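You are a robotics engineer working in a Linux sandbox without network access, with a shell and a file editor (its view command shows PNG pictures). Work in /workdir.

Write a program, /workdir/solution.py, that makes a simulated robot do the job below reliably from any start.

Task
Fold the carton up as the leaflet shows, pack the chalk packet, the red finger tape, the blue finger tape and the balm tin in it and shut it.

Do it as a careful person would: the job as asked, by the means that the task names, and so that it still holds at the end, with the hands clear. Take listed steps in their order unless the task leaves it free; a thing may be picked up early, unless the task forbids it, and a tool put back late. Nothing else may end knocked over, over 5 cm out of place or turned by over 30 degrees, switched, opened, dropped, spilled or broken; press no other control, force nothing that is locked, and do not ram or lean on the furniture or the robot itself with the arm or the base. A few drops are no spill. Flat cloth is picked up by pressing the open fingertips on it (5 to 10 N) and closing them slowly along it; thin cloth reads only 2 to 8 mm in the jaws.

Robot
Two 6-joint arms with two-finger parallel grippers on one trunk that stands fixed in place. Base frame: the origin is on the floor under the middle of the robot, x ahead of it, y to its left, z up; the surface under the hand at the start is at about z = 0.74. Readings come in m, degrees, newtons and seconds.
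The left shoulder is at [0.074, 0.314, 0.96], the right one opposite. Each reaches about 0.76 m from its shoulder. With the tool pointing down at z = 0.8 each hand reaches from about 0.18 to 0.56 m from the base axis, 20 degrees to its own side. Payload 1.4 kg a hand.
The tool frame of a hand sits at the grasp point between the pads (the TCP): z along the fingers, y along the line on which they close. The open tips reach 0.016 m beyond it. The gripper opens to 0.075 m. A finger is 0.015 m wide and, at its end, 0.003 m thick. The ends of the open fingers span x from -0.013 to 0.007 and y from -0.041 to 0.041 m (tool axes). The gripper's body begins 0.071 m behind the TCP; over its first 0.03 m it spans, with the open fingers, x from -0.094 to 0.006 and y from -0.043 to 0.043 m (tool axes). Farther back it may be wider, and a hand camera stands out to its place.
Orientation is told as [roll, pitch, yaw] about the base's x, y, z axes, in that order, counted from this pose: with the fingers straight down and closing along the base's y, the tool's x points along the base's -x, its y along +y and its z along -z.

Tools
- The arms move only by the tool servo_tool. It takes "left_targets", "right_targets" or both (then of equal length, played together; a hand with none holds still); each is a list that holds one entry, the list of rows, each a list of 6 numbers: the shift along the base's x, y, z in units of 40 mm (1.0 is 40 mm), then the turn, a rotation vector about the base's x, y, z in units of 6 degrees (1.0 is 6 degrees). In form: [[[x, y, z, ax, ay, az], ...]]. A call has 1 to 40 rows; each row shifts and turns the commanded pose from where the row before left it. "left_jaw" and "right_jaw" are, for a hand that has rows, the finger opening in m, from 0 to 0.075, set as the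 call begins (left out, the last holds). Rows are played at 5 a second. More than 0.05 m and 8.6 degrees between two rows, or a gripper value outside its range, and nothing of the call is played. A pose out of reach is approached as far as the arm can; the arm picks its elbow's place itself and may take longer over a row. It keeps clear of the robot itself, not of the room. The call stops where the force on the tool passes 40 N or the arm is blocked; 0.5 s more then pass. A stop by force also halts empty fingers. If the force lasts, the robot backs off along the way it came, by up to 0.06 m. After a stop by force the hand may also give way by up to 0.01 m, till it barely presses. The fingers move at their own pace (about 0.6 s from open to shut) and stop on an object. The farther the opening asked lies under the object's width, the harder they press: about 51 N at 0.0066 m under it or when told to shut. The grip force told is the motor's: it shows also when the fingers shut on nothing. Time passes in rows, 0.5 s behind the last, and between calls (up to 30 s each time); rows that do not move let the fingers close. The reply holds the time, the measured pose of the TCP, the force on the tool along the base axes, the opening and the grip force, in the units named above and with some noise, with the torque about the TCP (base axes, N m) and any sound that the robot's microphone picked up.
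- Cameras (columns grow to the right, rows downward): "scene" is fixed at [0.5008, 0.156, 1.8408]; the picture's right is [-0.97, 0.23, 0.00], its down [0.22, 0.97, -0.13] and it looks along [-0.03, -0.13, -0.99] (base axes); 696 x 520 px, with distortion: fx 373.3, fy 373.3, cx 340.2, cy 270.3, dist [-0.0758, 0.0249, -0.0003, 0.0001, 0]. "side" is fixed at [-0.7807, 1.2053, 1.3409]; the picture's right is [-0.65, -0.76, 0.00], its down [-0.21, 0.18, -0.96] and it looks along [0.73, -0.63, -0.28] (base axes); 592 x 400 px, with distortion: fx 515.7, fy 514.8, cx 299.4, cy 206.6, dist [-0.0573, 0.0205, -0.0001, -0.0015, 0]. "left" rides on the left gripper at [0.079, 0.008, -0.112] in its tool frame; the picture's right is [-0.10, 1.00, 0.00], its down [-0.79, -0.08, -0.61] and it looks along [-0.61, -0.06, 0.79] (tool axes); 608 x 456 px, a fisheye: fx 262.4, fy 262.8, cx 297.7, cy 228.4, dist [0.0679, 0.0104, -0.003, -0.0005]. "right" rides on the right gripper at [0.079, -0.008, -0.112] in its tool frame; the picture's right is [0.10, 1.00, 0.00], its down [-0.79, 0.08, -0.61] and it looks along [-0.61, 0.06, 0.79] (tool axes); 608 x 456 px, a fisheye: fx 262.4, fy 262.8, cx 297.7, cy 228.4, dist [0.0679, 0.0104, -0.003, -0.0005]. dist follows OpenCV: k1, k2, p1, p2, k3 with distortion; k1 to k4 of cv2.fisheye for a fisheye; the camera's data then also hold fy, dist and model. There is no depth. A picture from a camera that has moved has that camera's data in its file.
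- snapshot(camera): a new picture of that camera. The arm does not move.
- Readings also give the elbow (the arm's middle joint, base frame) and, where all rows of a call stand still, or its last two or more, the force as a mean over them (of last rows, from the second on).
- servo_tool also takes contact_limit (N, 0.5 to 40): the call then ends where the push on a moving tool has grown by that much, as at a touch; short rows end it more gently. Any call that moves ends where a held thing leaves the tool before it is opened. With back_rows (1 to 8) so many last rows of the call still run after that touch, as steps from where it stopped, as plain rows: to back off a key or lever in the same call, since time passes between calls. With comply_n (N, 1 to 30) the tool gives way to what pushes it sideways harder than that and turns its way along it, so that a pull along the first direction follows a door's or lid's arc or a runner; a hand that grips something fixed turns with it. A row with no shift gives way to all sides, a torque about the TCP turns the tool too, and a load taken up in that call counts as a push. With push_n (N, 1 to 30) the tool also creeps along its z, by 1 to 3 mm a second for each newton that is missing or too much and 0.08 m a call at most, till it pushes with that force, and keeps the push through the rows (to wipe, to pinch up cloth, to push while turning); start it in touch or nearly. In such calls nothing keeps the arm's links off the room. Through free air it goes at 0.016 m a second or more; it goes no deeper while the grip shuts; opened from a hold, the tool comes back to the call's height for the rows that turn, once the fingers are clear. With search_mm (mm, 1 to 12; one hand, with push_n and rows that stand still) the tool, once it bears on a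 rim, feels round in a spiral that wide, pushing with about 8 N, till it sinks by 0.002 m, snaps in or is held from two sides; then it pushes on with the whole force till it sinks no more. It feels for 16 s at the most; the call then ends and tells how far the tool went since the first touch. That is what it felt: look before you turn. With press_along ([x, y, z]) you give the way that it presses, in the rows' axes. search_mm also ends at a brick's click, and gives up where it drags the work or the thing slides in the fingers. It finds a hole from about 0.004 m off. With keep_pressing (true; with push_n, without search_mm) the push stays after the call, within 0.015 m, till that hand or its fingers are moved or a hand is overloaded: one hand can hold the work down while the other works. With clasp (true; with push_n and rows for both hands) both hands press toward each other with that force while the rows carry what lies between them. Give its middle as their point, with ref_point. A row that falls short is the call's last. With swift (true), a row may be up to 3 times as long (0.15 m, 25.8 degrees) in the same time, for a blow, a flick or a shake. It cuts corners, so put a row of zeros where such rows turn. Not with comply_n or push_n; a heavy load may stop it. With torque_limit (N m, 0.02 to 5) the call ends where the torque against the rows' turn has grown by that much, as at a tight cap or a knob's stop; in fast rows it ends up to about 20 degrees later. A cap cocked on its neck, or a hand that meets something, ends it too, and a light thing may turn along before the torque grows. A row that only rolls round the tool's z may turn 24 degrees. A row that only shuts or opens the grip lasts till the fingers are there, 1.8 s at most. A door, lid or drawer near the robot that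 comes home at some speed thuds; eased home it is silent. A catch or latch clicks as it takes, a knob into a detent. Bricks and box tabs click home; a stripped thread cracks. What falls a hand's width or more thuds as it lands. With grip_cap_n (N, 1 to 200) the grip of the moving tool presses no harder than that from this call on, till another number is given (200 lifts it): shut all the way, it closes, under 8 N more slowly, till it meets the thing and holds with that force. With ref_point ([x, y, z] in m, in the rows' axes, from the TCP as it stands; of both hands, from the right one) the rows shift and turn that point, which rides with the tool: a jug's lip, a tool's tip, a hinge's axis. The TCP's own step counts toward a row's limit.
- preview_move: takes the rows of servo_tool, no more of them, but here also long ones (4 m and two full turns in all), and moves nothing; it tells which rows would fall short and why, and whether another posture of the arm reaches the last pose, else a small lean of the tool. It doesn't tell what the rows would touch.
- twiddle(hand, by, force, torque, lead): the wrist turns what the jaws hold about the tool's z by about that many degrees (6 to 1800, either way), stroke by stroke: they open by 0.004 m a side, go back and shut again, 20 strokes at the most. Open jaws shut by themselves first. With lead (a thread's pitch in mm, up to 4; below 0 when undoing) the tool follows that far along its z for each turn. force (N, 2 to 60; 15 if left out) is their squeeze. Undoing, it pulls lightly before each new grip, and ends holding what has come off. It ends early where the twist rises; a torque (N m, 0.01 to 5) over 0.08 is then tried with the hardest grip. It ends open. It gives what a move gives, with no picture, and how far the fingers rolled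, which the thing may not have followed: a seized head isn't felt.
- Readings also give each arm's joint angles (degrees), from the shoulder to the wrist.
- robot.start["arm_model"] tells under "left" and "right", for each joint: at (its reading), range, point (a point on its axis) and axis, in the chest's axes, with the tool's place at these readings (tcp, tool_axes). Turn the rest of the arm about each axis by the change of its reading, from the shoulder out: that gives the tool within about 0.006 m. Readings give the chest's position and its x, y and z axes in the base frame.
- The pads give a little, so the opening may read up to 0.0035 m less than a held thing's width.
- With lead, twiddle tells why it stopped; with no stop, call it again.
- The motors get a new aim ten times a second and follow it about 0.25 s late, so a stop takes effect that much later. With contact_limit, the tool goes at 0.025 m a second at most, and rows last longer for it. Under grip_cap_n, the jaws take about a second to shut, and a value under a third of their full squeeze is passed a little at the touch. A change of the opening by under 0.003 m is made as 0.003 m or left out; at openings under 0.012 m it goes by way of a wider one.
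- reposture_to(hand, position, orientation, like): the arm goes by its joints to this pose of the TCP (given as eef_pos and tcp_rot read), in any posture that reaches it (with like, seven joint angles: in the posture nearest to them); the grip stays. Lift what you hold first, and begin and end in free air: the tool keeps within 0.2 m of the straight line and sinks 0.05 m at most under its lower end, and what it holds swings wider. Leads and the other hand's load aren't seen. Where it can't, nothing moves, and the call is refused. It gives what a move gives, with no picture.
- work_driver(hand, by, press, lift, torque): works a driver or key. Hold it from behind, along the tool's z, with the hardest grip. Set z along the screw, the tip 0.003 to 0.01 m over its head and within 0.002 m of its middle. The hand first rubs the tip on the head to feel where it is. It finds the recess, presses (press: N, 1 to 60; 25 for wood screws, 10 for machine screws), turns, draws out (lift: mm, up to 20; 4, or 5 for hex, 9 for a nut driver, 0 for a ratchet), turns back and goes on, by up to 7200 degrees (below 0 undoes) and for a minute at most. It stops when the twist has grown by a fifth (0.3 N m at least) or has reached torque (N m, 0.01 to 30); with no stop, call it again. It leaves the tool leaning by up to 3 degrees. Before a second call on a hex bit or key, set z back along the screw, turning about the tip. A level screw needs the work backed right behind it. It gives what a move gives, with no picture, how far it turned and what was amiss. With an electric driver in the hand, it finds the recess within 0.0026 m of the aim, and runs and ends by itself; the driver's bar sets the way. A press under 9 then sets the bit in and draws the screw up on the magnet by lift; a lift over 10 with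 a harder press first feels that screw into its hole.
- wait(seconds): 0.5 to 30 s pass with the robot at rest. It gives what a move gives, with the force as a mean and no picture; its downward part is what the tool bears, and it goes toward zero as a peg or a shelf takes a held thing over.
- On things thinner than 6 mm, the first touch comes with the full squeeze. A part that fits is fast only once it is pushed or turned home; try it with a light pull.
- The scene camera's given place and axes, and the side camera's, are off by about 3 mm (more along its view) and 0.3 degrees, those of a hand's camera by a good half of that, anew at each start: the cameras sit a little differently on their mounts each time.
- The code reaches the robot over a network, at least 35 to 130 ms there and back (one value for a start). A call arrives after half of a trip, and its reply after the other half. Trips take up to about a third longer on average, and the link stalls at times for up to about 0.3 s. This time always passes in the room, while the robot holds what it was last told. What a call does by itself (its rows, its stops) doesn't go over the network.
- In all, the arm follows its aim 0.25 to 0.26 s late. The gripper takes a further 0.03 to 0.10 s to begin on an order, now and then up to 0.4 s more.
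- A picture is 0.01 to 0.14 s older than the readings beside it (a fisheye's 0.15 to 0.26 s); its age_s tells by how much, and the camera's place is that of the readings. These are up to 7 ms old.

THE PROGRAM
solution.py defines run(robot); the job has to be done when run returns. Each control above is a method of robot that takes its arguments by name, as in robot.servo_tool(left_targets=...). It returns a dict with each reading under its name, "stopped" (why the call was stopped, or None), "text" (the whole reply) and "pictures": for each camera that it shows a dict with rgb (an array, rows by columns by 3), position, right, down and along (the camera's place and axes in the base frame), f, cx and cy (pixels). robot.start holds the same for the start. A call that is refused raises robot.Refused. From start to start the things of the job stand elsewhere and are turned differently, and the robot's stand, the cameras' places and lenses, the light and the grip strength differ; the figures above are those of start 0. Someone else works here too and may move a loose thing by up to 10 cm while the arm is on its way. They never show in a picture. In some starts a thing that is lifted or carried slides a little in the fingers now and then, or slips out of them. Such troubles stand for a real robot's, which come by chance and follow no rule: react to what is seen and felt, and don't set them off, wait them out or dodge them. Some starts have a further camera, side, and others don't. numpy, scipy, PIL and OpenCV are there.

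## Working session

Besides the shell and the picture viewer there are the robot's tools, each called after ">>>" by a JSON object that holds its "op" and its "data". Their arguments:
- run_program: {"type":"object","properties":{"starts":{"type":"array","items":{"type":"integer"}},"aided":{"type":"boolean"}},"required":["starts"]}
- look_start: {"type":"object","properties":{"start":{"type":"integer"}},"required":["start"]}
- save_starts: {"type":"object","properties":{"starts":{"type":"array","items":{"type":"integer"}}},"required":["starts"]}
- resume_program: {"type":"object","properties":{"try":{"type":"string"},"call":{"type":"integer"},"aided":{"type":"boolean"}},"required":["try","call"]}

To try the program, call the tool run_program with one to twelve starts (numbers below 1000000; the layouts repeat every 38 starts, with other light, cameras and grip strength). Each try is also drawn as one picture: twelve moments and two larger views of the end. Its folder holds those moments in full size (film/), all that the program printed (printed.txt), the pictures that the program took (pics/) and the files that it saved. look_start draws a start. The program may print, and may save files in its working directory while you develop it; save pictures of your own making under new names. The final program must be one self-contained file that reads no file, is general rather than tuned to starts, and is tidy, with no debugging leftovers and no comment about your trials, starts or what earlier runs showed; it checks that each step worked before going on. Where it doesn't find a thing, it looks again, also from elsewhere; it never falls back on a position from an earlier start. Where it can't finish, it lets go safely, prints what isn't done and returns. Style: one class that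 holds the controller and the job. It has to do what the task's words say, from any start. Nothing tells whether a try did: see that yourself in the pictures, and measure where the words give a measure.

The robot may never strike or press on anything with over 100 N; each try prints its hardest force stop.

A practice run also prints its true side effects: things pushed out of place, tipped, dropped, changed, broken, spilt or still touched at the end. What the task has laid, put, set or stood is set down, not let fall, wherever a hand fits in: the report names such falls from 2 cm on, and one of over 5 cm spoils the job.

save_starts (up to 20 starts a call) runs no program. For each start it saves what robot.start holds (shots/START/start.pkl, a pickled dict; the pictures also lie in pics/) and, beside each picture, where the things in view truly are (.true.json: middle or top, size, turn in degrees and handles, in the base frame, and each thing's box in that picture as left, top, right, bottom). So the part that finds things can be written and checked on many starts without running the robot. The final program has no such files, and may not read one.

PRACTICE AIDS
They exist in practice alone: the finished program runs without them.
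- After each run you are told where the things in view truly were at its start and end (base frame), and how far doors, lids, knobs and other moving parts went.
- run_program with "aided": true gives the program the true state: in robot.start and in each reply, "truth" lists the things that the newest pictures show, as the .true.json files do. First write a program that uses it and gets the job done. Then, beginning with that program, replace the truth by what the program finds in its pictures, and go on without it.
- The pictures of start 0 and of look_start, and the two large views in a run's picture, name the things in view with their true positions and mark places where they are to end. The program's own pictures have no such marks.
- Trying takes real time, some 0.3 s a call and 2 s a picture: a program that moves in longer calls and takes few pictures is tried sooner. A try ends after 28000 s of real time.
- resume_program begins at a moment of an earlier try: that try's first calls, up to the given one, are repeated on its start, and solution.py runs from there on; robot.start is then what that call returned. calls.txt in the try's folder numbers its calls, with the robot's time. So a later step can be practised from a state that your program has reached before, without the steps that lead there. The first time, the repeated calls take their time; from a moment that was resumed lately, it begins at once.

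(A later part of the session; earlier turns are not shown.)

```bash
cd /workdir && cat src/c_arm.py src/d_see.py
```

```text
    # ------------------------------------------------------------------ the arms

    def make_arm(self, hand):
        start = self.robot.start
        model = start["arm_model"][hand]
        origin, chest = np.array(start["chest position"]), np.array(start["chest axes"]).T
        return SimpleNamespace(
            zero=np.radians(model["at"])[JOINTS], limits=np.radians(model["range"])[JOINTS],
            points=np.array(model["point"])[JOINTS] @ chest.T + origin,
            axes=np.array([unit(chest @ model["axis"][j]) for j in JOINTS]),
            tcp=chest @ model["tcp"] + origin, turn=square(chest @ np.array(model["tool_axes"]).T),
            error=np.zeros(len(ARM_ERROR)), mount=np.zeros(3), post=None)

    def chain(self, hand, q):
        """By the told model: TCP, tool axes, Jacobian, and the joints' places and axes."""
        arm = self.arms[hand]
        turn, shift, points, axes = np.eye(3), np.zeros(3), [], []
        for point, axis, step in zip(arm.points, arm.axes, spin(arm.axes * (q - arm.zero)[:, None])):
            points.append(turn @ point + shift)
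            axes.append(turn @ axis)
            shift = shift + turn @ (point - step @ point)
            turn = turn @ step
        tcp, points, axes = turn @ arm.tcp + shift, np.array(points), np.array(axes)
        return tcp, turn @ arm.turn, np.vstack([np.cross(axes, tcp - points).T, axes.T]), points, axes

    def true_pose(self, hand, q, error=None):
        """Where the tool truly is when the joints read q."""
        e = self.arms[hand].error if error is None else error
        tcp, turn, _, points, axes = self.chain(hand, q)
        centres = np.vstack([(points[1:4] + points[2:5]) / 2, points[4], tcp + turn @ [-0.044, 0, -0.1]])
        mass = np.cumsum(LINK_MASS[::-1])[::-1]
        moment = np.cumsum((centres * LINK_MASS[:, None])[::-1], 0)[::-1] - mass[:, None] * points[1:]
        weight = (axes[1:] * np.cross(moment, -9.81 * UP)).sum(1)[:4] - [9, 5, 0.5, 0]
        tcp, turn, _, points, _ = self.chain(hand, q + e[:6] + np.r_[0, e[6:10] * weight, 0])
        tcp = tcp + e[15:17] @ (points[2:4] - points[1:3]) + turn @ e[17:20]
        tilt = spin(np.r_[e[13:15], 0])
        return points[0] + tilt @ (tcp - points[0]) + e[10:13], tilt @ turn

    def solve(self, hand, tcp, turn, q):
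        """The joint readings near q that truly give this pose, or None if it is out of reach."""
        limits = self.arms[hand].limits
        for _ in range(50):
            here, axes = self.true_pose(hand, q)
            miss = np.r_[tcp - here, 0.2 * between(axes, turn)]
            if np.linalg.norm(miss) < 2e-4:
                return q
            jacobian = self.chain(hand, q)[2] * np.repeat([1, 0.2], 3)[:, None]
            step = np.linalg.solve(jacobian.T @ jacobian + 1e-5 * np.eye(6), jacobian.T @ miss)
            q = np.clip(q + step * min(1, 0.4 / np.abs(step).max()), limits[:, 0] + 0.05, limits[:, 1] - 0.05)
        return None

    def posture(self, hand, way):
        """The usual, elbow-up joint angles for a point of a path, or None."""
        foot = self.arms[hand].points[0]
        heading = np.arctan2(way.at[1] - foot[1], way.at[0] - foot[0])
        first = self.arms[hand].axes[0, 2] * heading
        return self.solve(hand, way.at - way.turn @ way.spot, way.turn,
                          np.r_[first, np.radians([30, 100, 30, 90, 0])])

    def comfortable(self, hand, ways, elbow=40):
        """Whether the arm can follow the ways, clear of its limits and of the robot itself."""
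        arm, q, rows = self.arms[hand], self.posture(hand, ways[0]), []
        tcp, turn = self.chain(hand, arm.command)[:2]
        for way in ways:
            q = None if q is None else self.solve(hand, way.at - way.turn @ way.spot, way.turn, q)
            if q is None or q[2] < np.radians(elbow) or hull(way)[:, 1].min() < self.wall + 0.005:
                return False
            command = q + way.force @ self.lever(hand, q, way.spot) * (1 / STIFFNESS + FLEX)
            to, axes = self.chain(hand, command)[:2]
            to = to - CHEST_MARGIN * X * (to[0] < 0.35)
            if (np.minimum(command - arm.limits[:, 0], arm.limits[:, 1] - command).min() < np.radians(4)
                    or (to + GRIPPER_CORNERS @ axes.T)[:, 0].min() < CHEST_FRONT):
                return False
            rows.append(np.r_[(to - tcp) / 0.04, np.degrees(between(turn, axes)) / 6].tolist())
            tcp, turn = to, axes
        return "would fall" not in self.call("preview_move", **{hand + "_targets": [rows]})["text"]

    def choose(self, hand, plans):
        """The first of the plans (each a list of ways) that suits the arm."""
        for ways in plans:
            if self.comfortable(hand, ways):
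                return ways
        raise Fault(f"the {hand} hand cannot reach the work")

    def joints(self, hand):
        """The joint readings, sharpened by the finer reading of the tool's pose."""
        q = np.radians(self.now[hand + "_joint angles"])[JOINTS]
        tcp, turn, jacobian, _, _ = self.chain(hand, q)
        read = Rotation.from_euler("xyz", self.now[hand + "_tcp_rot"], degrees=True).as_matrix() @ DOWN
        miss = np.r_[self.now[hand + "_eef_pos"] - tcp, between(turn, read)]
        return q + np.clip(0.5 * np.linalg.lstsq(jacobian, miss, rcond=1e-2)[0], -0.002, 0.002)

    def load(self, hand):
        """The joint torques that go into pushing on something."""
        arm = self.arms[hand]
        return STIFFNESS * (arm.command - self.joints(hand) - FRICTION * arm.heading)

    def pose(self, hand):
        return self.true_pose(hand, self.joints(hand) - FLEX * self.load(hand))

    def place_of(self, hand, spot=TIP):
        tcp, turn = self.pose(hand)
        return tcp + turn @ spot

    def lever(self, hand, q, spot):
        """The Jacobian of a spot of the tool."""
        _, turn, jacobian, _, _ = self.chain(hand, q)
        return jacobian[:3] + np.cross(jacobian[3:].T, turn @ spot).T

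    def push(self, hand, spot=TIP):
        """The force with which the spot pushes, told mostly by the joints with least friction."""
        weight = 1 / (FRICTION * STIFFNESS)
        lever = self.lever(hand, self.joints(hand), spot)
        return np.linalg.lstsq(lever.T * weight[:, None], self.load(hand) * weight, rcond=None)[0]

    def aim(self, hand, spot=TIP):
        """The last point of the hand's path."""
        tcp, turn = self.true_pose(hand, self.arms[hand].goal)
        return Way(tcp + turn @ spot, turn, self.arms[hand].force, spot)

    def width(self, hand):
        return self.now[hand + "_width"]

    def call(self, control, **arguments):
        reply = getattr(self.robot, control)(**arguments)
        if "left_eef_pos" in reply:
            self.now = reply
        self.clicks += sum(heard.count("click") for heard in re.findall(r"heard:.*", reply["text"]))
        return reply

    def take_over(self, hand):
        """Plan on from where the arm reads, as the robot does after a stop."""
        arm = self.arms[hand]
        arm.goal = arm.command = self.joints(hand)
        arm.heading, arm.force, arm.spot, arm.post = np.zeros(6), np.zeros(3), TIP, None

    def line(self, hand, ways, step, degrees):
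        """Rows (joints, force, spot) along straight lines through the ways."""
        q, last, rows = self.arms[hand].goal, self.aim(hand, ways[0].spot), []
        for way in ways:
            turn = between(last.turn, way.turn)
            count = int(np.ceil(max(np.linalg.norm(way.at - last.at) / step, 1e-3,
                                    np.degrees(np.linalg.norm(turn)) / degrees,
                                    np.linalg.norm(way.force - last.force) / 3)))
            for part in np.arange(1, count + 1) / count:
                at, force, spot = (last[k] + part * (way[k] - last[k]) for k in (0, 2, 3))
                axes = spin(turn * part) @ last.turn
                q = self.solve(hand, at - axes @ spot, axes, q)
                if q is None:
                    raise Fault(f"the {hand} hand cannot reach {at.round(3)}")
                rows.append(np.r_[q, force, spot])
            last = way
        return rows

    def move(self, paths, step=0.02, degrees=5, jaws=None, cap=None):
        """Move one hand or both along their ways, by at most `step` and `degrees` a row."""
        self.play({hand: self.line(hand, [ways] if isinstance(ways, Way) else ways, step, degrees)
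                   for hand, ways in paths.items()}, jaws, cap)

    def grip(self, hand, opening, cap=None, rows=5):
        arm = self.arms[hand]
        self.play({hand: [np.r_[arm.goal, arm.force, arm.spot]] * rows}, {hand: opening}, cap, ease=False)

    def play(self, plans, jaws=None, cap=None, ease=True):
        """Play planned rows; the command leads them by what friction and the push will take."""
        commands, ends = {}, {}
        longest = max(len(plan) for plan in plans.values())
        beat = np.arange(longest + 3 if ease and longest > 1 else longest)
        pace = np.minimum(1, np.minimum((beat + 1) / 2.5, (len(beat) - beat) / 4)) if ease else np.ones(longest)
        for hand, plan in plans.items():
            arm = self.arms[hand]
            plan = np.array([np.r_[arm.goal, arm.force, arm.spot]] + list(plan))
            along = np.cumsum(pace) / pace.sum() * (len(plan) - 1)
            plan = np.stack([np.interp(along, np.arange(len(plan)), column) for column in plan.T], 1)
            goal, heading, commands[hand] = arm.goal, arm.heading, []
            for q, force, spot in zip(plan[:, :6], plan[:, 6:9], plan[:, 9:]):
                heading, goal = np.clip(heading + (q - goal) / np.radians(0.15), -1, 1), q
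                command = q + FRICTION * heading + force @ self.lever(hand, q, spot) * (1 / STIFFNESS + FLEX)
                commands[hand].append(np.clip(command, arm.limits[:, 0] + 0.02, arm.limits[:, 1] - 0.02))
            ends[hand] = dict(goal=goal, heading=heading, force=force, spot=spot, post=None)
        extras = {hand + "_jaw": float(np.clip(opening, 0, JAW)) for hand, opening in (jaws or {}).items()}
        self.send(commands, dict(extras, grip_cap_n=cap) if cap else extras)
        for hand, end in ends.items():
            vars(self.arms[hand]).update(end)

    def rows(self, hand, commands):
        """The rows of servo_tool that lead through these commanded joint angles."""
        poses = [self.chain(hand, q)[:2] for q in [self.arms[hand].command, *commands]]
        return np.array([np.r_[(b[0] - a[0]) / 0.04, np.degrees(between(a[1], b[1])) / 6]
                         for a, b in zip(poses, poses[1:])])

    def send(self, commands, extras):
        """Send commanded joint angles to the robot, as many at a time as it takes."""
        hands = list(commands)
        todo = np.array(list(commands.values()))
        while todo.shape[1]:
            rows = np.array([self.rows(hand, part) for hand, part in zip(hands, todo)])
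            size = np.maximum(np.linalg.norm(rows[..., :3], axis=2) / 1.2, np.linalg.norm(rows[..., 3:], axis=2) / 1.4)
            split = size.max(0).astype(int) + 1
            count = np.searchsorted(np.cumsum(split), 40, side="right")
            rows = np.repeat(rows[:, :count] / split[:count, None], split[:count], axis=1)
            order = {hand + "_targets": [part.tolist()] for hand, part in zip(hands, rows)}
            if np.abs(rows).max() > 1e-6 and "would fall" in self.call("preview_move", **order)["text"]:
                raise Fault("a move would fall short")
            stopped = self.call("servo_tool", **order, **extras)["stopped"]
            if not stopped:
                for hand, part in zip(hands, todo):
                    self.arms[hand].command = part[count - 1]
                todo = todo[:, count:]
                continue
            if "held thing left" not in stopped:
                self.lost |= set(HANDS)
                raise Fault(stopped)
            # Card that slides between the fingers stops both arms where they are: carry on from there.
            todo = todo[:, np.searchsorted(np.cumsum(split), int(re.search(r"row (\d+)", stopped)[1])):]
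            todo = np.array([todo[hands.index(hand)] if hand in hands else
                             np.tile(self.arms[hand].command, (todo.shape[1], 1)) for hand in HANDS])
            hands = list(HANDS)
            for hand in HANDS:
                self.arms[hand].command = self.joints(hand)

    def find_command(self, hand):
        """After a stop, tell the robot anew, in free air, which pose the hand is commanded to."""
        tcp, turn = self.chain(hand, self.arms[hand].command)[:2]
        angles = Rotation.from_matrix(turn @ DOWN.T).as_euler("xyz", degrees=True)
        self.call("reposture_to", hand=hand, position=tcp.tolist(), orientation=angles.tolist(),
                  like=list(self.now[hand + "_joint angles"]))
        self.lost.discard(hand)

    def lead(self, hand, steps, force, most, slack=0.006):
        """Push something along the steps, (way, direction), with whatever force it turns out to take."""
        for way, direction in steps:
            for _ in range(4):
                self.move({hand: way._replace(force=way.force + force * direction)}, step=0.01)
                lag = (way.at - self.place_of(hand, way.spot)) @ direction
                give = (direction @ self.lever(hand, self.arms[hand].goal, way.spot)) ** 2 @ (1 / STIFFNESS + FLEX)
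                spent, force = force == most, np.clip(force + 0.7 * lag / give, 0, most)
                if lag < slack or spent:
                    break
        return force
    # ------------------------------------------------------------------ seeing

    def view(self, camera):
        """A new picture, with its colours taken against the table's and the camera's true place."""
        picture = self.call("snapshot", camera=camera)["pictures"][camera]
        light = np.log(cv2.GaussianBlur(picture["rgb"].astype(np.float32), (0, 0), 0.7) + 2)
        colour = np.dstack([light[..., 0] - light[..., 1], light[..., 2] - light[..., 1], light.mean(2)])
        table = colour[(colour[..., 0] < -0.1) & (colour[..., 1] < 0.04) & (colour[..., 2] > 4)]
        if len(table) > 3000:
            self.table_colour[camera] = np.median(table, 0)
        view = SimpleNamespace(
            colour=colour - self.table_colour.get(camera, TABLE_COLOUR), eye=np.array(picture["position"], float),
            axes=square(np.array([picture[way] for way in ("right", "down", "along")]).T),
            focal=np.array([picture["f"], picture.get("fy", picture["f"])]),
            centre=np.array([picture["cx"], picture["cy"]]),
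            dist=picture.get("dist", [0] * 5), fisheye=picture.get("model") == "fisheye")
        if camera in HANDS:
            read_tcp, read_turn = self.chain(camera, self.joints(camera))[:2]
            tcp, turn = self.pose(camera)
            view.eye = tcp + turn @ (read_turn.T @ (view.eye - read_tcp) + self.arms[camera].mount)
            view.axes = turn @ read_turn.T @ view.axes
        return view

    def fit(self, view, place, folds, doubt, reaches, parts=PARTS):
        """Shift the camera, the carton and its folds till the rims of the parts lie on the picture's edges.

        `doubt` tells how far each may be off: the camera's place and axes, the carton's place and
        heading, the folds that are not flat. Returns the new place and folds, and whether they fit well.
        """
        sigma = np.repeat(doubt * np.array([1, DEGREE, 1, DEGREE, DEGREE]), [3, 3, 2, 1, len(PARTS)])
        sigma[9:] *= [folds[part] != 0 for part in PARTS]
        moved = np.zeros(len(sigma))
        for reach in reaches:
            turns, shifts = panel_frames(place, folds)
            seen = seek_rims(view, turns, shifts, reach, parts)
            if seen is None:
                return place, folds, False
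            axes = np.einsum("pij,pj->pi", turns, [np.cross(panel.outward, UP) for panel in PANELS.values()])
            pivots = shifts + np.einsum("pij,pj->pi", turns, [
                panel.outward * panel.crease + UP * CARD / 2 for panel in PANELS.values()])
            swing = (np.cross(seen.points[:, None] - pivots, seen.across[:, None]) * axes).sum(2)
            jacobian = seen.scale[:, None] * sigma * np.c_[
                -seen.across, -np.cross(seen.points - view.eye, seen.across), seen.across[:, :2],
                np.cross(seen.points - shifts[0], seen.across)[:, 2], swing * CARRIES[seen.owner]]
            step, trust = np.zeros(len(sigma)), seen.found * seen.weight
            for spread in reach / 2, reach / 3, reach / 5, reach / 5:
                weight = trust / (1 + ((seen.offset - jacobian @ step) / spread) ** 2) ** 2 / 2
                step = np.linalg.solve(jacobian.T @ (jacobian * weight[:, None]) + np.eye(len(sigma)),
                                       jacobian.T @ (weight * seen.offset) - moved)
            agree = trust @ (abs(seen.offset - jacobian @ step) < 1.2)
            moved, step = moved + step, step * sigma
            view.eye, view.axes = view.eye + step[:3], spin(step[3:6]) @ view.axes
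            place = place + step[6:9] / [1, 1, DEGREE]
            folds = {part: folds[part] + change / DEGREE for part, change in zip(PARTS, step[9:])}
        self.quality = agree, agree / (1e-9 + seen.weight @ np.maximum(seen.clear, seen.found))
        return place, folds, agree > max(50, 0.45 * seen.weight @ np.maximum(seen.clear, seen.found))

    def find_fold(self, view, place, folds, part, span, parts):
        """The angle of the part, within the span, at which the parts' rims agree best with the picture."""
        def score(angle):
            seen = seek_rims(view, *panel_frames(place, {**folds, part: angle}), 2, parts)
            return seen.weight @ (seen.found * (1 - (seen.offset / 3) ** 2) - 0.4 * seen.clear) if seen else 0
        return max(np.arange(span[0], span[1] + 1, 2.0), key=score)

    def note(self, view, unsure):
        """Take the carton's place and folds from a hand's view; `unsure` gives spans for folds that have changed."""
        sure = [part for part in PARTS if not any(hangs_on(part, other) for other in unsure)]
        camera = view.eye, view.axes
        for wide in False, True:
            place = self.place
            if wide:
                place = match(view, card_solids(self.folds), "table", place, 0.12,
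                              place[2] + np.arange(-30, 31, 3), 0.004)[1]
            view.eye, view.axes = camera
            place, folds, _ = self.fit(view, place, self.folds, [0.001, 0.2, 0.015, 4, 2], (16, 10, 6, 3), sure)
            waiting = list(unsure)
            while waiting:
                part = waiting.pop(0)
                parts = [other for other in PARTS if hangs_on(other, part)
                         and not any(hangs_on(other, later) for later in waiting)]
                folds[part] = self.find_fold(view, place, folds, part, unsure[part], parts)
            view.eye, view.axes = camera
            place, folds, good = self.fit(view, place, folds, [0.001, 0.2, 0.005, 1, 4], (6, 4, 3, 2))
            if good:
                self.place, self.folds = place, folds
                return
        self.place = self.find_carton(self.overview())
        raise Fault("the carton does not look as expected")

    def overview(self):
        """Two views of the scene camera; the arms hide different parts of the table in them."""
        views = []
        for aside in 0.13, HOME[1]:
            for hand in HANDS:
                self.rise(hand, TABLE + 0.19)
            self.move({hand: Way(np.r_[HOME[0], aside * side, TABLE + 0.19], DOWN) for hand, side in HANDS.items()},
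                      step=0.03, degrees=7)
            views.append(self.view("scene"))
        return views

    def find_carton(self, views):
        solids = card_solids(self.folds)
        found = [(*match(view, solids, "table", TABLE_MIDDLE, (0.25, 0.3), np.arange(0, 360, 4), 0.008), view)
                 for view in views]
        score, place, view = max(found, key=lambda entry: entry[0])
        if score < 0.5:
            raise Fault("the carton is not to be seen")
        return self.fit(view, place, self.folds, [0, 0, 0.02, 5, 0], (6, 3, 2))[0]

    def find_item(self, view, name, centre, span, cell):
        """The item's place, if the view shows it within the span of the centre."""
        item = ITEMS[name]
        score, place = match(view, item.solids, "ground", centre, span,
                             [0] if item.round else np.arange(0, 360, 10), cell, item.height)
        if score > 0.6:
            return match(view, item.solids, "ground", place, 3 * cell,
                         place[2] + ([0] if item.round else np.arange(-8, 9, 2)), cell / 2, item.height)
        return 0, None

    def find_items(self, views, names):
        for name in names:
            score, place = max((self.find_item(view, name, TABLE_MIDDLE, (0.36, 0.62), 0.003) for view in views),
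                               key=lambda entry: entry[0])
            self.items.pop(name, None)
            if score > 0.65:
                self.items[name] = place

    def survey(self):
        """Find the blank, the things, the table's near edge, the wall on the right and the leaflet's foot."""
        views = self.overview()
        self.place = self.find_carton(views)
        self.find_items(views, ITEMS)
        colours = [read(view, project(view, TABLE_GRID)) for view in views]
        table, card, white = (np.max([cv2.blur(likeness(colour, kind), (3, 3)) for colour in colours], 0) > 0.6
                              for kind in ("table", "card", "white"))
        patches = cv2.connectedComponents(cv2.dilate((table | card).astype(np.uint8), np.ones((3, 3))))[1]
        self.ground = patches == np.bincount(patches[table]).argmax()
        x, y = TABLE_GRID[..., 0], TABLE_GRID[..., 1]
        table &= self.ground
        self.edge = np.percentile(np.where(table, x, 1).min(0)[abs(y[0]) < 0.45], 20) - 0.005
        self.wall = np.percentile(np.where(table, y, 0).min(1)[abs(x[:, 0] - self.edge - 0.25) < 0.2], 20) - 0.005
        self.leaflet = TABLE_GRID[white & ~self.ground & (x > self.place[0] + 0.15) & (abs(y) < 0.24)]

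    def plan_work(self):
        """Choose where the carton is folded, with its lid to the nearer side, and which hand takes which end."""
        lid_left = cos(self.place[2]) > 0
        self.front, self.back = ("right", "left") if lid_left else ("left", "right")
        self.near = -1 if lid_left else 1       # the side of the carton's own x that faces the robot
        self.foot = np.percentile(self.leaflet[:, 0][self.leaflet[:, 0] < self.leaflet[:, 0].min() + 0.04], 5) \
            if len(self.leaflet) else np.inf
        y = max(-0.055, self.wall + 0.44) if lid_left else max(0.055, self.wall + 0.535)
        x = max(np.clip(self.foot - 0.16, 0.39, 0.4), self.edge + 0.085)
        self.bench = np.array([x, y, 0 if lid_left else 180])
        self.far_bench = np.r_[np.clip(self.foot - 0.155, 0.35, x), self.bench[1:]]

    def calibrate(self, hand):
        """Learn how the arm is off its told model, from its camera's views of the flat blank."""
        arm, side, sights = self.arms[hand], HANDS[hand], []
        spread = np.random.default_rng(0)

        def misfit(error):
            poses = [self.true_pose(hand, q, error * ARM_ERROR) for q, _, _ in sights]
            return np.r_[np.ravel([np.r_[(tcp - at) / 0.001, between(axes, turn) / (0.25 * DEGREE)]
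                                   for (at, axes), (_, tcp, turn) in zip(poses, sights)]), error]

        for _ in range(200):
            x, y, z, roll, lean, tilt = spread.uniform([-0.1, -0.08, 0.06, -25, 0, -25], [0.11, 0.22, 0.13, 115, 30, 45])
            camera = about(UP, -side * roll) @ -X
            way = Way(np.r_[self.bench[:2] + [x, side * y], TABLE], slant(camera, lean, side * np.cross(UP, camera), tilt))
            way = raised(way, TABLE + z)
            if (hull(way) @ [1, 0, -0.3]).max() + 0.3 * TABLE > self.foot - 0.03 or not self.comfortable(hand, [way], 55):
                continue
            self.move({hand: way}, step=0.025, degrees=7)
            view = self.view(hand)
            tcp, turn = self.pose(hand)
            eye, axes = view.eye, view.axes
            if len(sights) < 4:
                seen = match(view, card_solids(self.folds), "table", self.place, 0.07,
                             self.place[2] + np.arange(-12, 13, 2), 0.004)[1]
                twist = about(UP, self.place[2] - seen[2])
                view.eye, view.axes = np.r_[self.place[:2], 0] + twist @ (eye - np.r_[seen[:2], 0]), twist @ axes
            good = self.fit(view, self.place, self.folds, [0.01, 3, 0, 0, 0], (20, 14, 10, 6, 3, 2))[2]
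            if good:
                twist = view.axes @ axes.T
                sights.append((self.joints(hand) - FLEX * self.load(hand), view.eye + twist @ (tcp - eye), twist @ turn))
            if good and len(sights) in (1, 4, 10, SIGHTS):
                result = least_squares(misfit, arm.error / ARM_ERROR, loss="soft_l1", f_scale=1.5, max_nfev=20)
                arm.error = result.x * ARM_ERROR
            if len(sights) == SIGHTS:
                self.misfit = result.fun[:-len(ARM_ERROR)].reshape(-1, 6)
                return np.sqrt(np.mean(result.fun[:-len(ARM_ERROR)] ** 2)) < 2
        return False

    def get_bearings(self):
        def learn(_):
            self.survey()
            self.plan_work()
            for hand in HANDS:
                learnt[hand] = self.calibrate(hand)
                self.withdraw(hand)
        learnt = dict.fromkeys(HANDS, False)
        self.persist("the cameras do not agree on where the carton is", lambda: None,
                     lambda: all(learnt.values()), learn, 3)
```

```bash
cd /workdir && cat src/e_about.py src/f_fold.py
```

```text
    # ------------------------------------------------------------------ getting about the carton

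    def at(self, x, y, z=0.0):
        """A point given in the carton's frame."""
        return np.r_[self.place[:2], TABLE] + about(UP, self.place[2]) @ [x, y, z]

    @property
    def lidward(self):
        return about(UP, self.place[2]) @ Y

    @property
    def robotward(self):
        return about(UP, self.place[2]) @ X * self.near

    def outward(self, hand):
        """From the carton toward the end that the hand works at."""
        return self.lidward if hand == self.back else -self.lidward

    def other(self, hand):
        return self.front if hand == self.back else self.back

    def clearance(self, start, end):
        """The level at which a hand passes over all that stands near the line between two points."""
        turns, shifts = panel_frames(self.place, self.folds)
        owner = RIMS[:, 6].astype(int)
        points = np.einsum("nij,nj->ni", turns[owner], RIMS[:, :3]) + shifts[owner] - start * [1, 1, 0]
        run = (end - start)[:2]
        nearest = np.clip(points[:, :2] @ run / max(run @ run, 1e-9), 0, 1)[:, None] * run
        return points[np.linalg.norm(points[:, :2] - nearest, axis=1) < 0.11, 2].max(initial=TABLE + 0.025) + 0.025

    def rise(self, hand, level):
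        """Stop pushing, and lift the hand to the level."""
        here = self.aim(hand, self.arms[hand].spot)
        if here.force.any() or hull(here)[:, 2].min() < level - 0.004:
            self.move({hand: [raised(here, 0), raised(here, level)]})

    def travel(self, hand, way, jaw=None):
        """Go over the top of everything to a point of a path, and come down on it."""
        level = self.clearance(self.aim(hand).at, way.at)
        self.rise(hand, level)
        above = raised(way, level)
        self.move({hand: above}, step=0.03, degrees=7, **({} if jaw is None else dict(jaws={hand: jaw}, cap=200)))
        if above.at[2] > way.at[2] or way.force.any():
            self.move({hand: way}, step=0.012)

    def withdraw(self, hand):
        home = HOME * [1, HANDS[hand], 1]
        if np.linalg.norm((self.aim(hand).at - home)[:2]) > 0.01:
            self.travel(hand, Way(home, DOWN))

    def recover(self):
        """Let go of the card and get both hands up and out of each other's way, from wherever they are."""
        for hand in sorted(HANDS, key=lambda hand: self.arms[hand].post is not None):
            try:
                if hand in self.lost:
                    self.take_over(hand)
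                if 0.002 < self.width(hand) < JAW - 0.005:
                    self.grip(hand, JAW, cap=200)
                self.rise(hand, TABLE + 0.13)
                if hand in self.lost:
                    self.find_command(hand)
                if self.place is not None:
                    self.withdraw(hand)
            except (Fault, self.robot.Refused) as fault:
                print(f"The {hand} hand could not draw back:", fault)

    def hold(self, hand, spot, tilt, force):
        """Hold the carton down at a spot of its frame, with shut fingers that slant in from the hand's end."""
        if self.arms[hand].post != spot:
            turn = slant(self.robotward, 0, -self.outward(hand), tilt)
            self.travel(hand, Way(self.at(*spot) + 0.006 * UP, turn), 0)
            self.move({hand: Way(self.at(*spot), turn, -force * UP)}, step=0.004)
            self.arms[hand].post = spot

    def look(self, hand, spot, camera, unsure):
        """Look at a spot of the carton's frame from a side, and note what has changed."""
        point = self.at(*spot)
        self.travel(hand, raised(Way(point, slant(camera, 15)), max(TABLE + 0.09, self.clearance(point, point))), JAW)
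        self.note(self.view(hand), unsure)

    def bring(self, goal):
        """Slide the carton to a place under a fingertip of each hand."""
        def miss():
            return np.r_[goal[:2] - self.place[:2], wrap(goal[2] - self.place[2])]

        def drag(_):
            places = [self.place + miss() * part for part in np.linspace(0, 1, 2 + int(abs(miss()[2]) / 8))]
            paths = {}
            for hand, y in (self.front, -0.06), (self.back, 0.19):
                x = np.clip((self.at(0, y)[0] - goal[0]) * self.near * 0.6, -0.06, 0.06)
                points = [np.r_[place[:2], TABLE] + about(UP, place[2]) @ [x, y, CARD] for place in places]
                pull = unit(points[-1] - points[0]) * 5.5
                paths[hand] = self.choose(hand, ([Way(point, slant(-X, lean), pull - 12 * UP) for point in points]
                                                 for lean in (0, 12, 24)))
                self.travel(hand, Way(points[0] + 0.003 * UP, paths[hand][0].turn), 0)
            self.move({hand: ways[0]._replace(force=-12 * UP) for hand, ways in paths.items()}, step=0.004)
            starts = {hand: self.place_of(hand) - ways[0].at for hand, ways in paths.items()}
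            self.move(paths, step=0.008)
            lags = {hand: (ways[-1].at + starts[hand] - self.place_of(hand)) * [1, 1, 0] for hand, ways in paths.items()}
            self.move({hand: ways[-1]._replace(force=ways[-1].force + 150 * lags[hand]) for hand, ways in paths.items()})
            ends = {hand: Way(np.r_[self.place_of(hand)[:2], TABLE + CARD], ways[0].turn) for hand, ways in paths.items()}
            self.move({hand: [way._replace(force=-12 * UP), way, raised(way, TABLE + 0.08)] for hand, way in ends.items()})
            self.place = self.place + 0.9 * miss()

        self.persist("the carton does not slide into place",
                     lambda: self.look(self.front, (0, -0.06), self.outward(self.front), {}),
                     lambda: (abs(miss()) < [0.006, 0.012, 2.5]).all(), drag, 7)
    # ------------------------------------------------------------------ folding

    def crease(self, part, shift, camera):
        """The crease of a part whose parent lies flat, `shift` (x, y) along from its middle."""
        panel = PANELS[part]
        return Crease(self.at(*(panel.outward * panel.crease)[:2] + shift, CARD / 2),
                      about(UP, self.place[2]) @ panel.outward, panel.width, camera)

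    def start_fold(self, hand, crease, angle, squeeze):
        """Bend flat card up: one finger holds it down behind the crease, the other takes its edge, the hand rolls."""
        def plan(lean):
            turns = [slant(crease.camera, lean, crease.out, roll) for roll in (-2.2, 12, 23, 34)]
            return [Way(foot, turn, -26 * UP, finger(turn, -crease.out, JAW + 0.002)) for turn in turns]

        def heel(opening):
            return finger(level, -crease.out, opening + 0.002)

        def claw():
            return self.place_of(hand, finger(level, crease.out, self.width(hand))) @ crease.out

        foot = crease.at - crease.out * (JAW - crease.width * cos(angle) - 0.005) + CARD / 2 * UP
        level, *rolls = (way.turn for way in self.choose(hand, map(plan, (0, 12, 22))))
        self.travel(hand, Way(foot + 0.006 * UP, level, spot=heel(JAW)), JAW)
        for share, force in (0.3, 12), (0.85, 26):
            spot = heel(JAW * share)
            self.move({hand: Way(foot + level @ (spot - heel(JAW)), level, -force * UP, spot)}, step=0.004)
        for opening in 0.068, 0.063, 0.058:
            before = claw()
            self.grip(hand, opening, cap=200, rows=2)
            if before - claw() < 0.0025:
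                break
        self.grip(hand, 0.035, cap=squeeze, rows=2)
        foot = np.r_[self.place_of(hand, heel(self.width(hand)))[:2], TABLE + CARD]
        for turn in rolls:
            self.move({hand: Way(foot, turn, -26 * UP - 3 * crease.out, heel(self.width(hand) - 0.002))},
                      degrees=2, jaws={hand: 0.035})
            if self.width(hand) < crease.width - 0.003:
                break
        self.move({hand: Way(foot, turn, -5 * UP, heel(self.width(hand)))}, jaws={hand: JAW}, cap=200)
        self.move({hand: [Way(foot + 0.004 * UP, turn, spot=heel(JAW)), Way(foot + 0.06 * UP, rolls[0], spot=heel(JAW))]})

    def swing(self, hand, crease, start, end, press=0, seconds=0, tilt=7, leans=(15, 25), opening=JAW):
        """Push started card over its crease with the outer finger's pad, and press it there for a while."""
        def contact(angle):
            inset = min(np.interp(angle, [60, 110], [0.010, 0.012]), crease.width * sin(min(angle, 90)) - 0.002)
            if angle < 86 - tilt:
                return crease.at + rising(out, angle) * crease.width - inset * (UP + out * sin(tilt))
            return crease.at + rising(out, angle) * (crease.width - inset) - rising(out, angle + 90) * CARD / 2

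        def plan(lean):
            turn = slant(crease.camera, lean, -out, tilt)
            spot = finger(turn, out, opening) + 0.002 * X
            return [Way(contact(start) + out * 0.012, turn, spot=spot)] + [
                Way(contact(angle), turn, -rising(out, angle) * 5 * ramp(angle, 75, 35), spot) for angle in angles]

        out, last = crease.out, end - 15 * (press > 0)
        angles = np.linspace(start, last, 2 + int((last - start) / 16))
        first, touch, *ways = self.choose(hand, map(plan, leans))
        self.travel(hand, first, opening)
        self.move({hand: touch}, step=0.01)
        self.lead(hand, [(way, rising(out, angle + 90)) for way, angle in zip(ways, angles[1:])],
                  0.21 / crease.width * ramp(start, 95, 45), 8 if press else 12)
        if press:
            self.move({hand: first._replace(at=contact(end), force=unit(rising(out, end + 90) - UP) * press)}, step=0.004)
        if seconds:
            self.call("wait", seconds=seconds)
        back = [crease.at + rising(out, angle) * (crease.width - 0.008) - rising(out, angle + 90) * CARD
                for angle in np.arange(end, 85, -12)]
        self.move({hand: [first._replace(at=at) for at in back + [crease.at + out * 0.012 + UP * 0.08]]}, step=0.015)

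    def fold_sides(self):
        self.fold_side(-self.near)
        self.bring(self.bench)
        self.fold_side(self.near)

    def fold_side(self, sign):
        """Card springs back, so a side is folded well past upright, harder each time, till it stays."""
        hand, name = self.front, SIDE_NAMES[sign]
        side, press = f"{name} side", 11

        def act(attempt):
            nonlocal press
            crease, angle = self.crease(side, (0, -0.023), self.outward(hand)), self.folds[side]
            if angle < 17:
                self.withdraw(self.back)
                self.start_fold(hand, crease, angle, 11 + attempt)
                return
            press = min(20, press + np.clip(0.4 * (89 - angle), 1, 3) * (angle > 70))
            self.hold(self.back, (0, 0.065, CARD), 30, 22)
            self.swing(hand, crease, min(angle, 75), 150, press, 15)

        unsure = {side: (0, 110), f"{name} front ear": (-50, 10), f"{name} back ear": (-50, 10)}
        self.persist(f"the {side} does not stay up",
                     lambda: self.look(hand, (0.03 * sign, -0.05), self.outward(hand), unsure),
                     lambda: self.folds[side] > 86, act, 9)

    def fold_ears(self):
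        for hand in self.back, self.front:
            self.withdraw(self.other(hand))
            for sign in self.near, -self.near:
                self.fold_ear(hand, sign)

    def fold_ear(self, hand, sign):
        back = hand == self.back
        ear = f"{SIDE_NAMES[sign]} {'back' if back else 'front'} ear"
        end, gap = 1 if back else -1, 0.014

        def act(_):
            nonlocal gap
            self.hold(self.other(hand), *(((0, -0.05, CARD), 30, 15) if back else ((0, 0.108, CARD), 30, 24)))
            corner = self.at(sign * 0.0965, end * 0.078)
            axes = self.outward(hand), -sign * self.near * self.robotward
            if self.folds[ear] < 30:
                self.start_ear(hand, corner, *axes, self.folds[ear])
            else:
                gap = max(0.007, gap - 0.004 * (self.folds[ear] > 65))
                self.squeeze_ear(hand, corner, *axes, min(self.folds[ear], 60), gap)

        self.persist(f"the {ear} does not stay in",
                     lambda: self.look(hand, (0.04 * sign, 0.11 * end), self.outward(hand), {ear: (-50, 120)}),
                     lambda: self.folds[ear] > 81, act, 6)

    def start_ear(self, hand, corner, ahead, inward, start):
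        """Push an ear, which stands `ahead` from its corner, round to the inside with the outer finger's pad."""
        def plan(yaw, lean, tilt):
            ways = []
            for angle in np.r_[start - 17, start - 3, np.linspace(start + 5, 85, 10), 60, 30]:
                twist = np.interp(angle, [0, 50], [0, yaw])
                across = inward * cos(angle) - ahead * sin(angle)
                facing = inward * cos(twist) - ahead * sin(twist)
                turn = slant(ahead * cos(twist) + inward * sin(twist), lean, facing, tilt)
                ways.append(Way(corner + (ahead * cos(angle) + inward * sin(angle)) * 0.047
                                - across * np.interp(angle - twist, [0, 60], [0.0015, 0.007])
                                + UP * np.interp(angle, [0, 60], [0.012, 0.02]),
                                turn, across * 2 * (1 < len(ways) < 12), finger(turn, -facing, 0.06)))
            return ways + [raised(ways[-1], TABLE + 0.065)]

        self.grip(hand, 0.06, cap=200, rows=3)
        ways = self.choose(hand, (plan(yaw, *tilts) for yaw in (35, 20, 5) for tilts in ((20, 8), (28, 8), (28, 3))))
        self.travel(hand, ways[0])
        self.move({hand: ways[1:12]}, step=0.012)
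        self.move({hand: ways[12:]}, step=0.012)

    def squeeze_ear(self, hand, corner, ahead, inward, start, gap):
        """Draw an ear on round with the inner finger, and squeeze it toward its side till `gap` is left."""
        def plan(yaw, lean, tilt):
            ways = []
            for angle, opening in zip(angles, [0.055] * 5 + [0.05, 0.044, 0.034, gap]):
                twist = np.interp(angle, [40, 105], [yaw, 0])
                across = inward * cos(angle) - ahead * sin(angle)
                turn = slant(ahead * cos(twist) + inward * sin(twist), lean, X, tilt)
                ways.append(Way(corner - inward * 0.001 + (ahead * cos(angle) + inward * sin(angle)) * 0.041
                                - across * 0.006 + UP * 0.027, turn,
                                across * np.interp(angle, [start, 70, 100, 130], [0, 1.5, 1.5, 0]),
                                finger(turn, inward, opening + 0.004)))
            return ways

        angles = [start - 25, start, 65, 80, 100, 115, 130, 145, 180 - np.degrees(np.arcsin((gap - 0.006) / 0.041))]
        self.grip(hand, 0.055, cap=200, rows=3)
        ways = self.choose(hand, (plan(yaw, *tilts) for yaw in (30, 15, 0)
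                                  for tilts in ((20, 0), (28, 0), (20, -6), (28, 6), (28, 12))))
        self.travel(hand, ways[0])
        self.move({hand: ways[1:5]}, step=0.012)
        self.move({hand: ways[5:7]}, step=0.008, jaws={hand: 0.044})
        self.move({hand: ways[7:]}, step=0.008, jaws={hand: gap})
        self.move({hand: raised(ways[-1], TABLE + 0.067)}, step=0.008, jaws={hand: gap + 0.012})

    def fold_front(self):
        """The inner wall is started first, so that a finger gets under it and it leads the roll."""
        hand, clicks, folds = self.front, self.clicks, lambda *parts: sum(self.folds[part] for part in parts)

        def look():
            if self.clicks > clicks:
                self.folds.update({"front wall": 90, "wall top": 89, "inner wall": 90})
            self.look(hand, (0, -0.12), self.robotward, dict(unsure) if self.clicks == clicks else {})

        def act(attempt):
            if folds("front wall") < 20 and folds("wall top", "inner wall") < 14:
                self.hold(self.back, (0, 0.108, CARD), 30, 24)
                self.start_fold(hand, Crease(self.at(0, -0.134, CARD / 2), -self.lidward, 0.05, self.robotward),
                                folds("wall top", "inner wall"), 11 + attempt)
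                unsure["inner wall"] = 0, 50
                return
            unsure.update({"front wall": (0, 100), "inner wall": (0, 120)})
            if folds("front wall") > 80 and folds("wall top", "inner wall") > 160:
                self.press_wall_top()
                return
            self.hold(self.back, (0.01 * self.near, 0.01, CARD), 18, 22)
            if folds("front wall") < 20:
                self.lift_front()
            else:
                self.roll_front()
                self.folds.update({"front wall": 90, "wall top": 70, "inner wall": 105})

        unsure = {}
        self.persist("the inner wall's tabs do not click in", look, lambda: self.clicks > clicks, act, 10)

    def lift_front(self):
        """Get a finger under the inner wall's raised edge and push the front wall up past upright."""
        hand, out = self.front, -self.lidward
        bends = np.cumsum([self.folds[part] for part in ("front wall", "wall top", "inner wall")])
        widths = np.array([PANELS[part].width for part in ("front wall", "wall top", "inner wall")])
        length = widths @ (cos(bends) - sin(bends)) + 0.0045
        turn = slant(self.robotward, 0, -out, 45)
        spot = finger(turn, out, JAW)
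        self.travel(hand, Way(self.at(0, -0.0935 - widths @ cos(bends), 0.005), turn, spot=spot), JAW)
        self.move({hand: Way(self.at(0, -0.0815 - length, 0.005), turn, -out * 2, spot)}, step=0.01)
        self.move({hand: [Way(self.at(0, -0.0815) + rising(out, angle) * np.interp(angle, [4, 30, 100], [length, 0.072, 0.07]),
                              turn, rising(out, angle + 90) * 3.5 * min(1, angle / 20)
                              - rising(out, angle) * 2 * ramp(angle, 60, 30), spot)
                          for angle in np.linspace(8, 105, 16)]}, step=0.01)
        self.move({hand: [Way(self.at(0, y, z), turn, spot=spot) for y, z in ((-0.11, 0.07), (-0.15, 0.075), (-0.17, 0.12))]})

    def roll_front(self):
        """Roll the inner wall over the ears with the inner finger, close to its crease, and squeeze it upright."""
        hand, inward = self.front, self.lidward

        def way(y, z, opening, force=0 * UP, tilt=25):
            turn = slant(self.robotward, 0, inward, tilt)
            return Way(self.at(0, y, z), turn, force, finger(turn, inward, opening + 0.002))

        def rolling(bend, wall, opening, force):
            top = np.clip(bend - 33, 0, 90)
            return way(-0.0815 - 0.0492 * cos(wall) + 0.0067 * sin(top) + 0.013 * sin(bend) - 0.002 * cos(bend),
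                       0.0015 + 0.0492 * sin(wall) + 0.0067 * cos(top) + 0.013 * cos(bend) + 0.002 * sin(bend),
                       opening, force)

        self.travel(hand, way(-0.16, 0.12, 0.045), 0.045)
        self.move({hand: way(-0.15, 0.068, 0.045)}, step=0.012)
        self.move({hand: [way(-0.12, 0.068, 0.045), rolling(20, 90, 0.045, rising(inward, -10) * 4)]}, step=0.01)
        for bend, wall, force in (45, 90, rising(inward, -45) * 11), (65, 90, rising(inward, -65) * 13), (82, 88, -14 * UP):
            self.move({hand: rolling(bend, wall, 0.045, force)}, step=0.005)
        self.move({hand: rolling(90, 88, 0.026, -14 * UP)}, step=0.005, jaws={hand: 0.026})
        for z, tilt in (0.044, 22), (0.036, 15), (0.026, 8):
            self.move({hand: way(-0.083 + 0.026 * cos(tilt), z, 0.026, -13 * UP, tilt)}, step=0.005)
        for z, opening in (0.02, 0.016), (0.016, 0.009):
            self.move({hand: Way(self.at(0, -0.078, z), slant(self.robotward), -8 * UP)}, step=0.006, jaws={hand: opening})
        for opening in 0.009, 0.03, 0.06:
            self.grip(hand, opening, rows=4)
        self.rise(hand, TABLE + 0.1)

    def press_wall_top(self):
        """Press the rolled wall down till its tabs click into the base."""
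        hand, turn = self.front, slant(self.outward(self.front))
        self.withdraw(self.back)
        self.travel(hand, Way(self.at(0, -0.077, 0.06), turn), 0)
        for force in 7, 16, 26:
            self.move({hand: Way(self.at(0, -0.077, 0.053), turn, -force * UP)})

    def crease_lid(self):
        """The wings and the flap need the table behind the lid, so they are creased while it lies flat."""
        for sign in -self.near, self.near:
            self.crease_wing(sign)
        self.crease_flap()

    def crease_wing(self, sign):
        hand, wing = self.back, f"{SIDE_NAMES[sign]} wing"

        def act(attempt):
            if self.folds[wing] < 17:
                self.withdraw(self.front)
                self.start_fold(hand, self.crease(wing, (0, 0.22), self.lidward), self.folds[wing], 11 + attempt)
            else:
                self.hold(self.front, (0, 0.16, CARD), 30, 22)
                self.swing(hand, self.crease(wing, (0, 0.245), self.lidward), min(self.folds[wing], 75), 168, 14,
                           10 * (self.folds[wing] > 70))

        self.persist(f"the lid's {wing} does not stay up",
                     lambda: self.look(hand, (0.03 * sign, 0.26), self.lidward, {wing: (0, 120)}),
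                     lambda: self.folds[wing] > 88.5, act, 7)

    def crease_flap(self):
        """The flap is left short of square: its spring against the front wall is what keeps the lid shut."""
        hand, end = self.back, 110

        def act(attempt):
            nonlocal end
            crease, angle = self.crease("flap", (0, 0), self.robotward), self.folds["flap"]
            if angle < 17:
                self.withdraw(self.front)
                self.start_fold(hand, crease, angle, 11 + attempt)
            else:
                end = min(140, end + (56 - angle) / 0.6 * (angle > 38))
                self.hold(self.front, (0, 0.195, CARD), 30, 22)
                self.swing(hand, crease, angle, end, tilt=35, leans=(0, 12), opening=0.04)

        self.persist("the flap does not stay up", lambda: self.look(hand, (0, 0.32), self.robotward, {"flap": (0, 100)}),
                     lambda: self.folds["flap"] > 49, act, 7)

    def fold_back(self):
        def look():
            self.look_at_lid(self.back, {"back wall": (0, 70)})

        def act(_):
            self.hold(self.front, (0, -0.01, CARD), 20, 22)
            if self.folds["back wall"] < 10:
                self.lift_lid()
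            else:
                self.push_back_wall()

        self.persist("the back wall does not come up", look, lambda: self.folds["back wall"] > 30, act, 5)

    def look_at_lid(self, hand, unsure):
        """Look at the raised lid from behind it, or from over the front wall."""
        spot, tilt = ((0, 0.3, 0.17), 20) if hand == self.back else ((0, -0.05, 0.12), 35)
        self.travel(hand, Way(self.at(*spot), slant(self.robotward, 10, -self.outward(hand), tilt)), JAW)
        self.note(self.view(hand), unsure)

    def lift_lid(self):
        """Lift the lid by its near wing, so that it stays high enough for a finger to get under it."""
        hand, lidward, turn = self.back, self.lidward, slant(self.lidward)

        def way(angle, force=0):
            at = self.at(0.09 * self.near, 0.0815, CARD / 2) + rising(lidward, angle) * 0.12 + rising(lidward, angle + 90) * 0.018
            return Way(at, turn, force * (rising(lidward, angle + 90) * 2.5 + rising(lidward, angle) * 2))

        self.travel(hand, way(self.folds["back wall"]), 0.04)
        self.grip(hand, 0, cap=10)
        self.move({hand: [way(angle, 1) for angle in np.arange(8, 61, 8.5)]}, step=0.01)
        self.move({hand: [way(angle) for angle in (50, 40, 30)]}, step=0.01)
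        self.grip(hand, 0.04, cap=200)
        self.move({hand: Way(way(30).at + 0.07 * UP - 0.03 * lidward, turn)})

    def on_lid(self, wall, lid, distance):
        """A point of the lid's outside and the way to push there, with the back wall and the lid at these angles."""
        inward = rising(self.lidward, wall + lid + 90)
        return (self.at(0, 0.0815, CARD / 2) + rising(self.lidward, wall) * 0.049
                + rising(self.lidward, wall + lid) * distance - inward * 0.002), inward

    def push_back_wall(self):
        """Push the lid up from below till the back wall stands, and hold it so till the crease has set."""
        hand, lidward = self.back, self.lidward
        turn = slant(self.robotward, 0, -lidward, 45)
        spot = finger(turn, lidward, JAW)
        under = self.on_lid(self.folds["back wall"], self.folds["lid"], 0.153)[0]
        under[2] = max(TABLE + 0.006, under[2] - 0.028)
        self.travel(hand, Way(under + lidward * 0.04, turn, spot=spot), JAW)
        self.move({hand: Way(under - lidward * 0.018, turn, spot=spot)}, step=0.015)
        steps = [self.on_lid(angle, 5, 0.128) for angle in (*range(15, 86, 10), 93)]
        self.lead(hand, [(Way(at, turn, spot=spot), inward) for at, inward in steps], 1.5, 5)
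        self.call("wait", seconds=15)
        self.move({hand: [Way(self.on_lid(angle, 0, 0.128)[0], turn, spot=spot) for angle in range(80, 29, -10)]}, step=0.01)
        self.move({hand: Way(self.at(0, 0.32, 0.1), turn, spot=spot)})
        self.folds["back wall"] = 42
```

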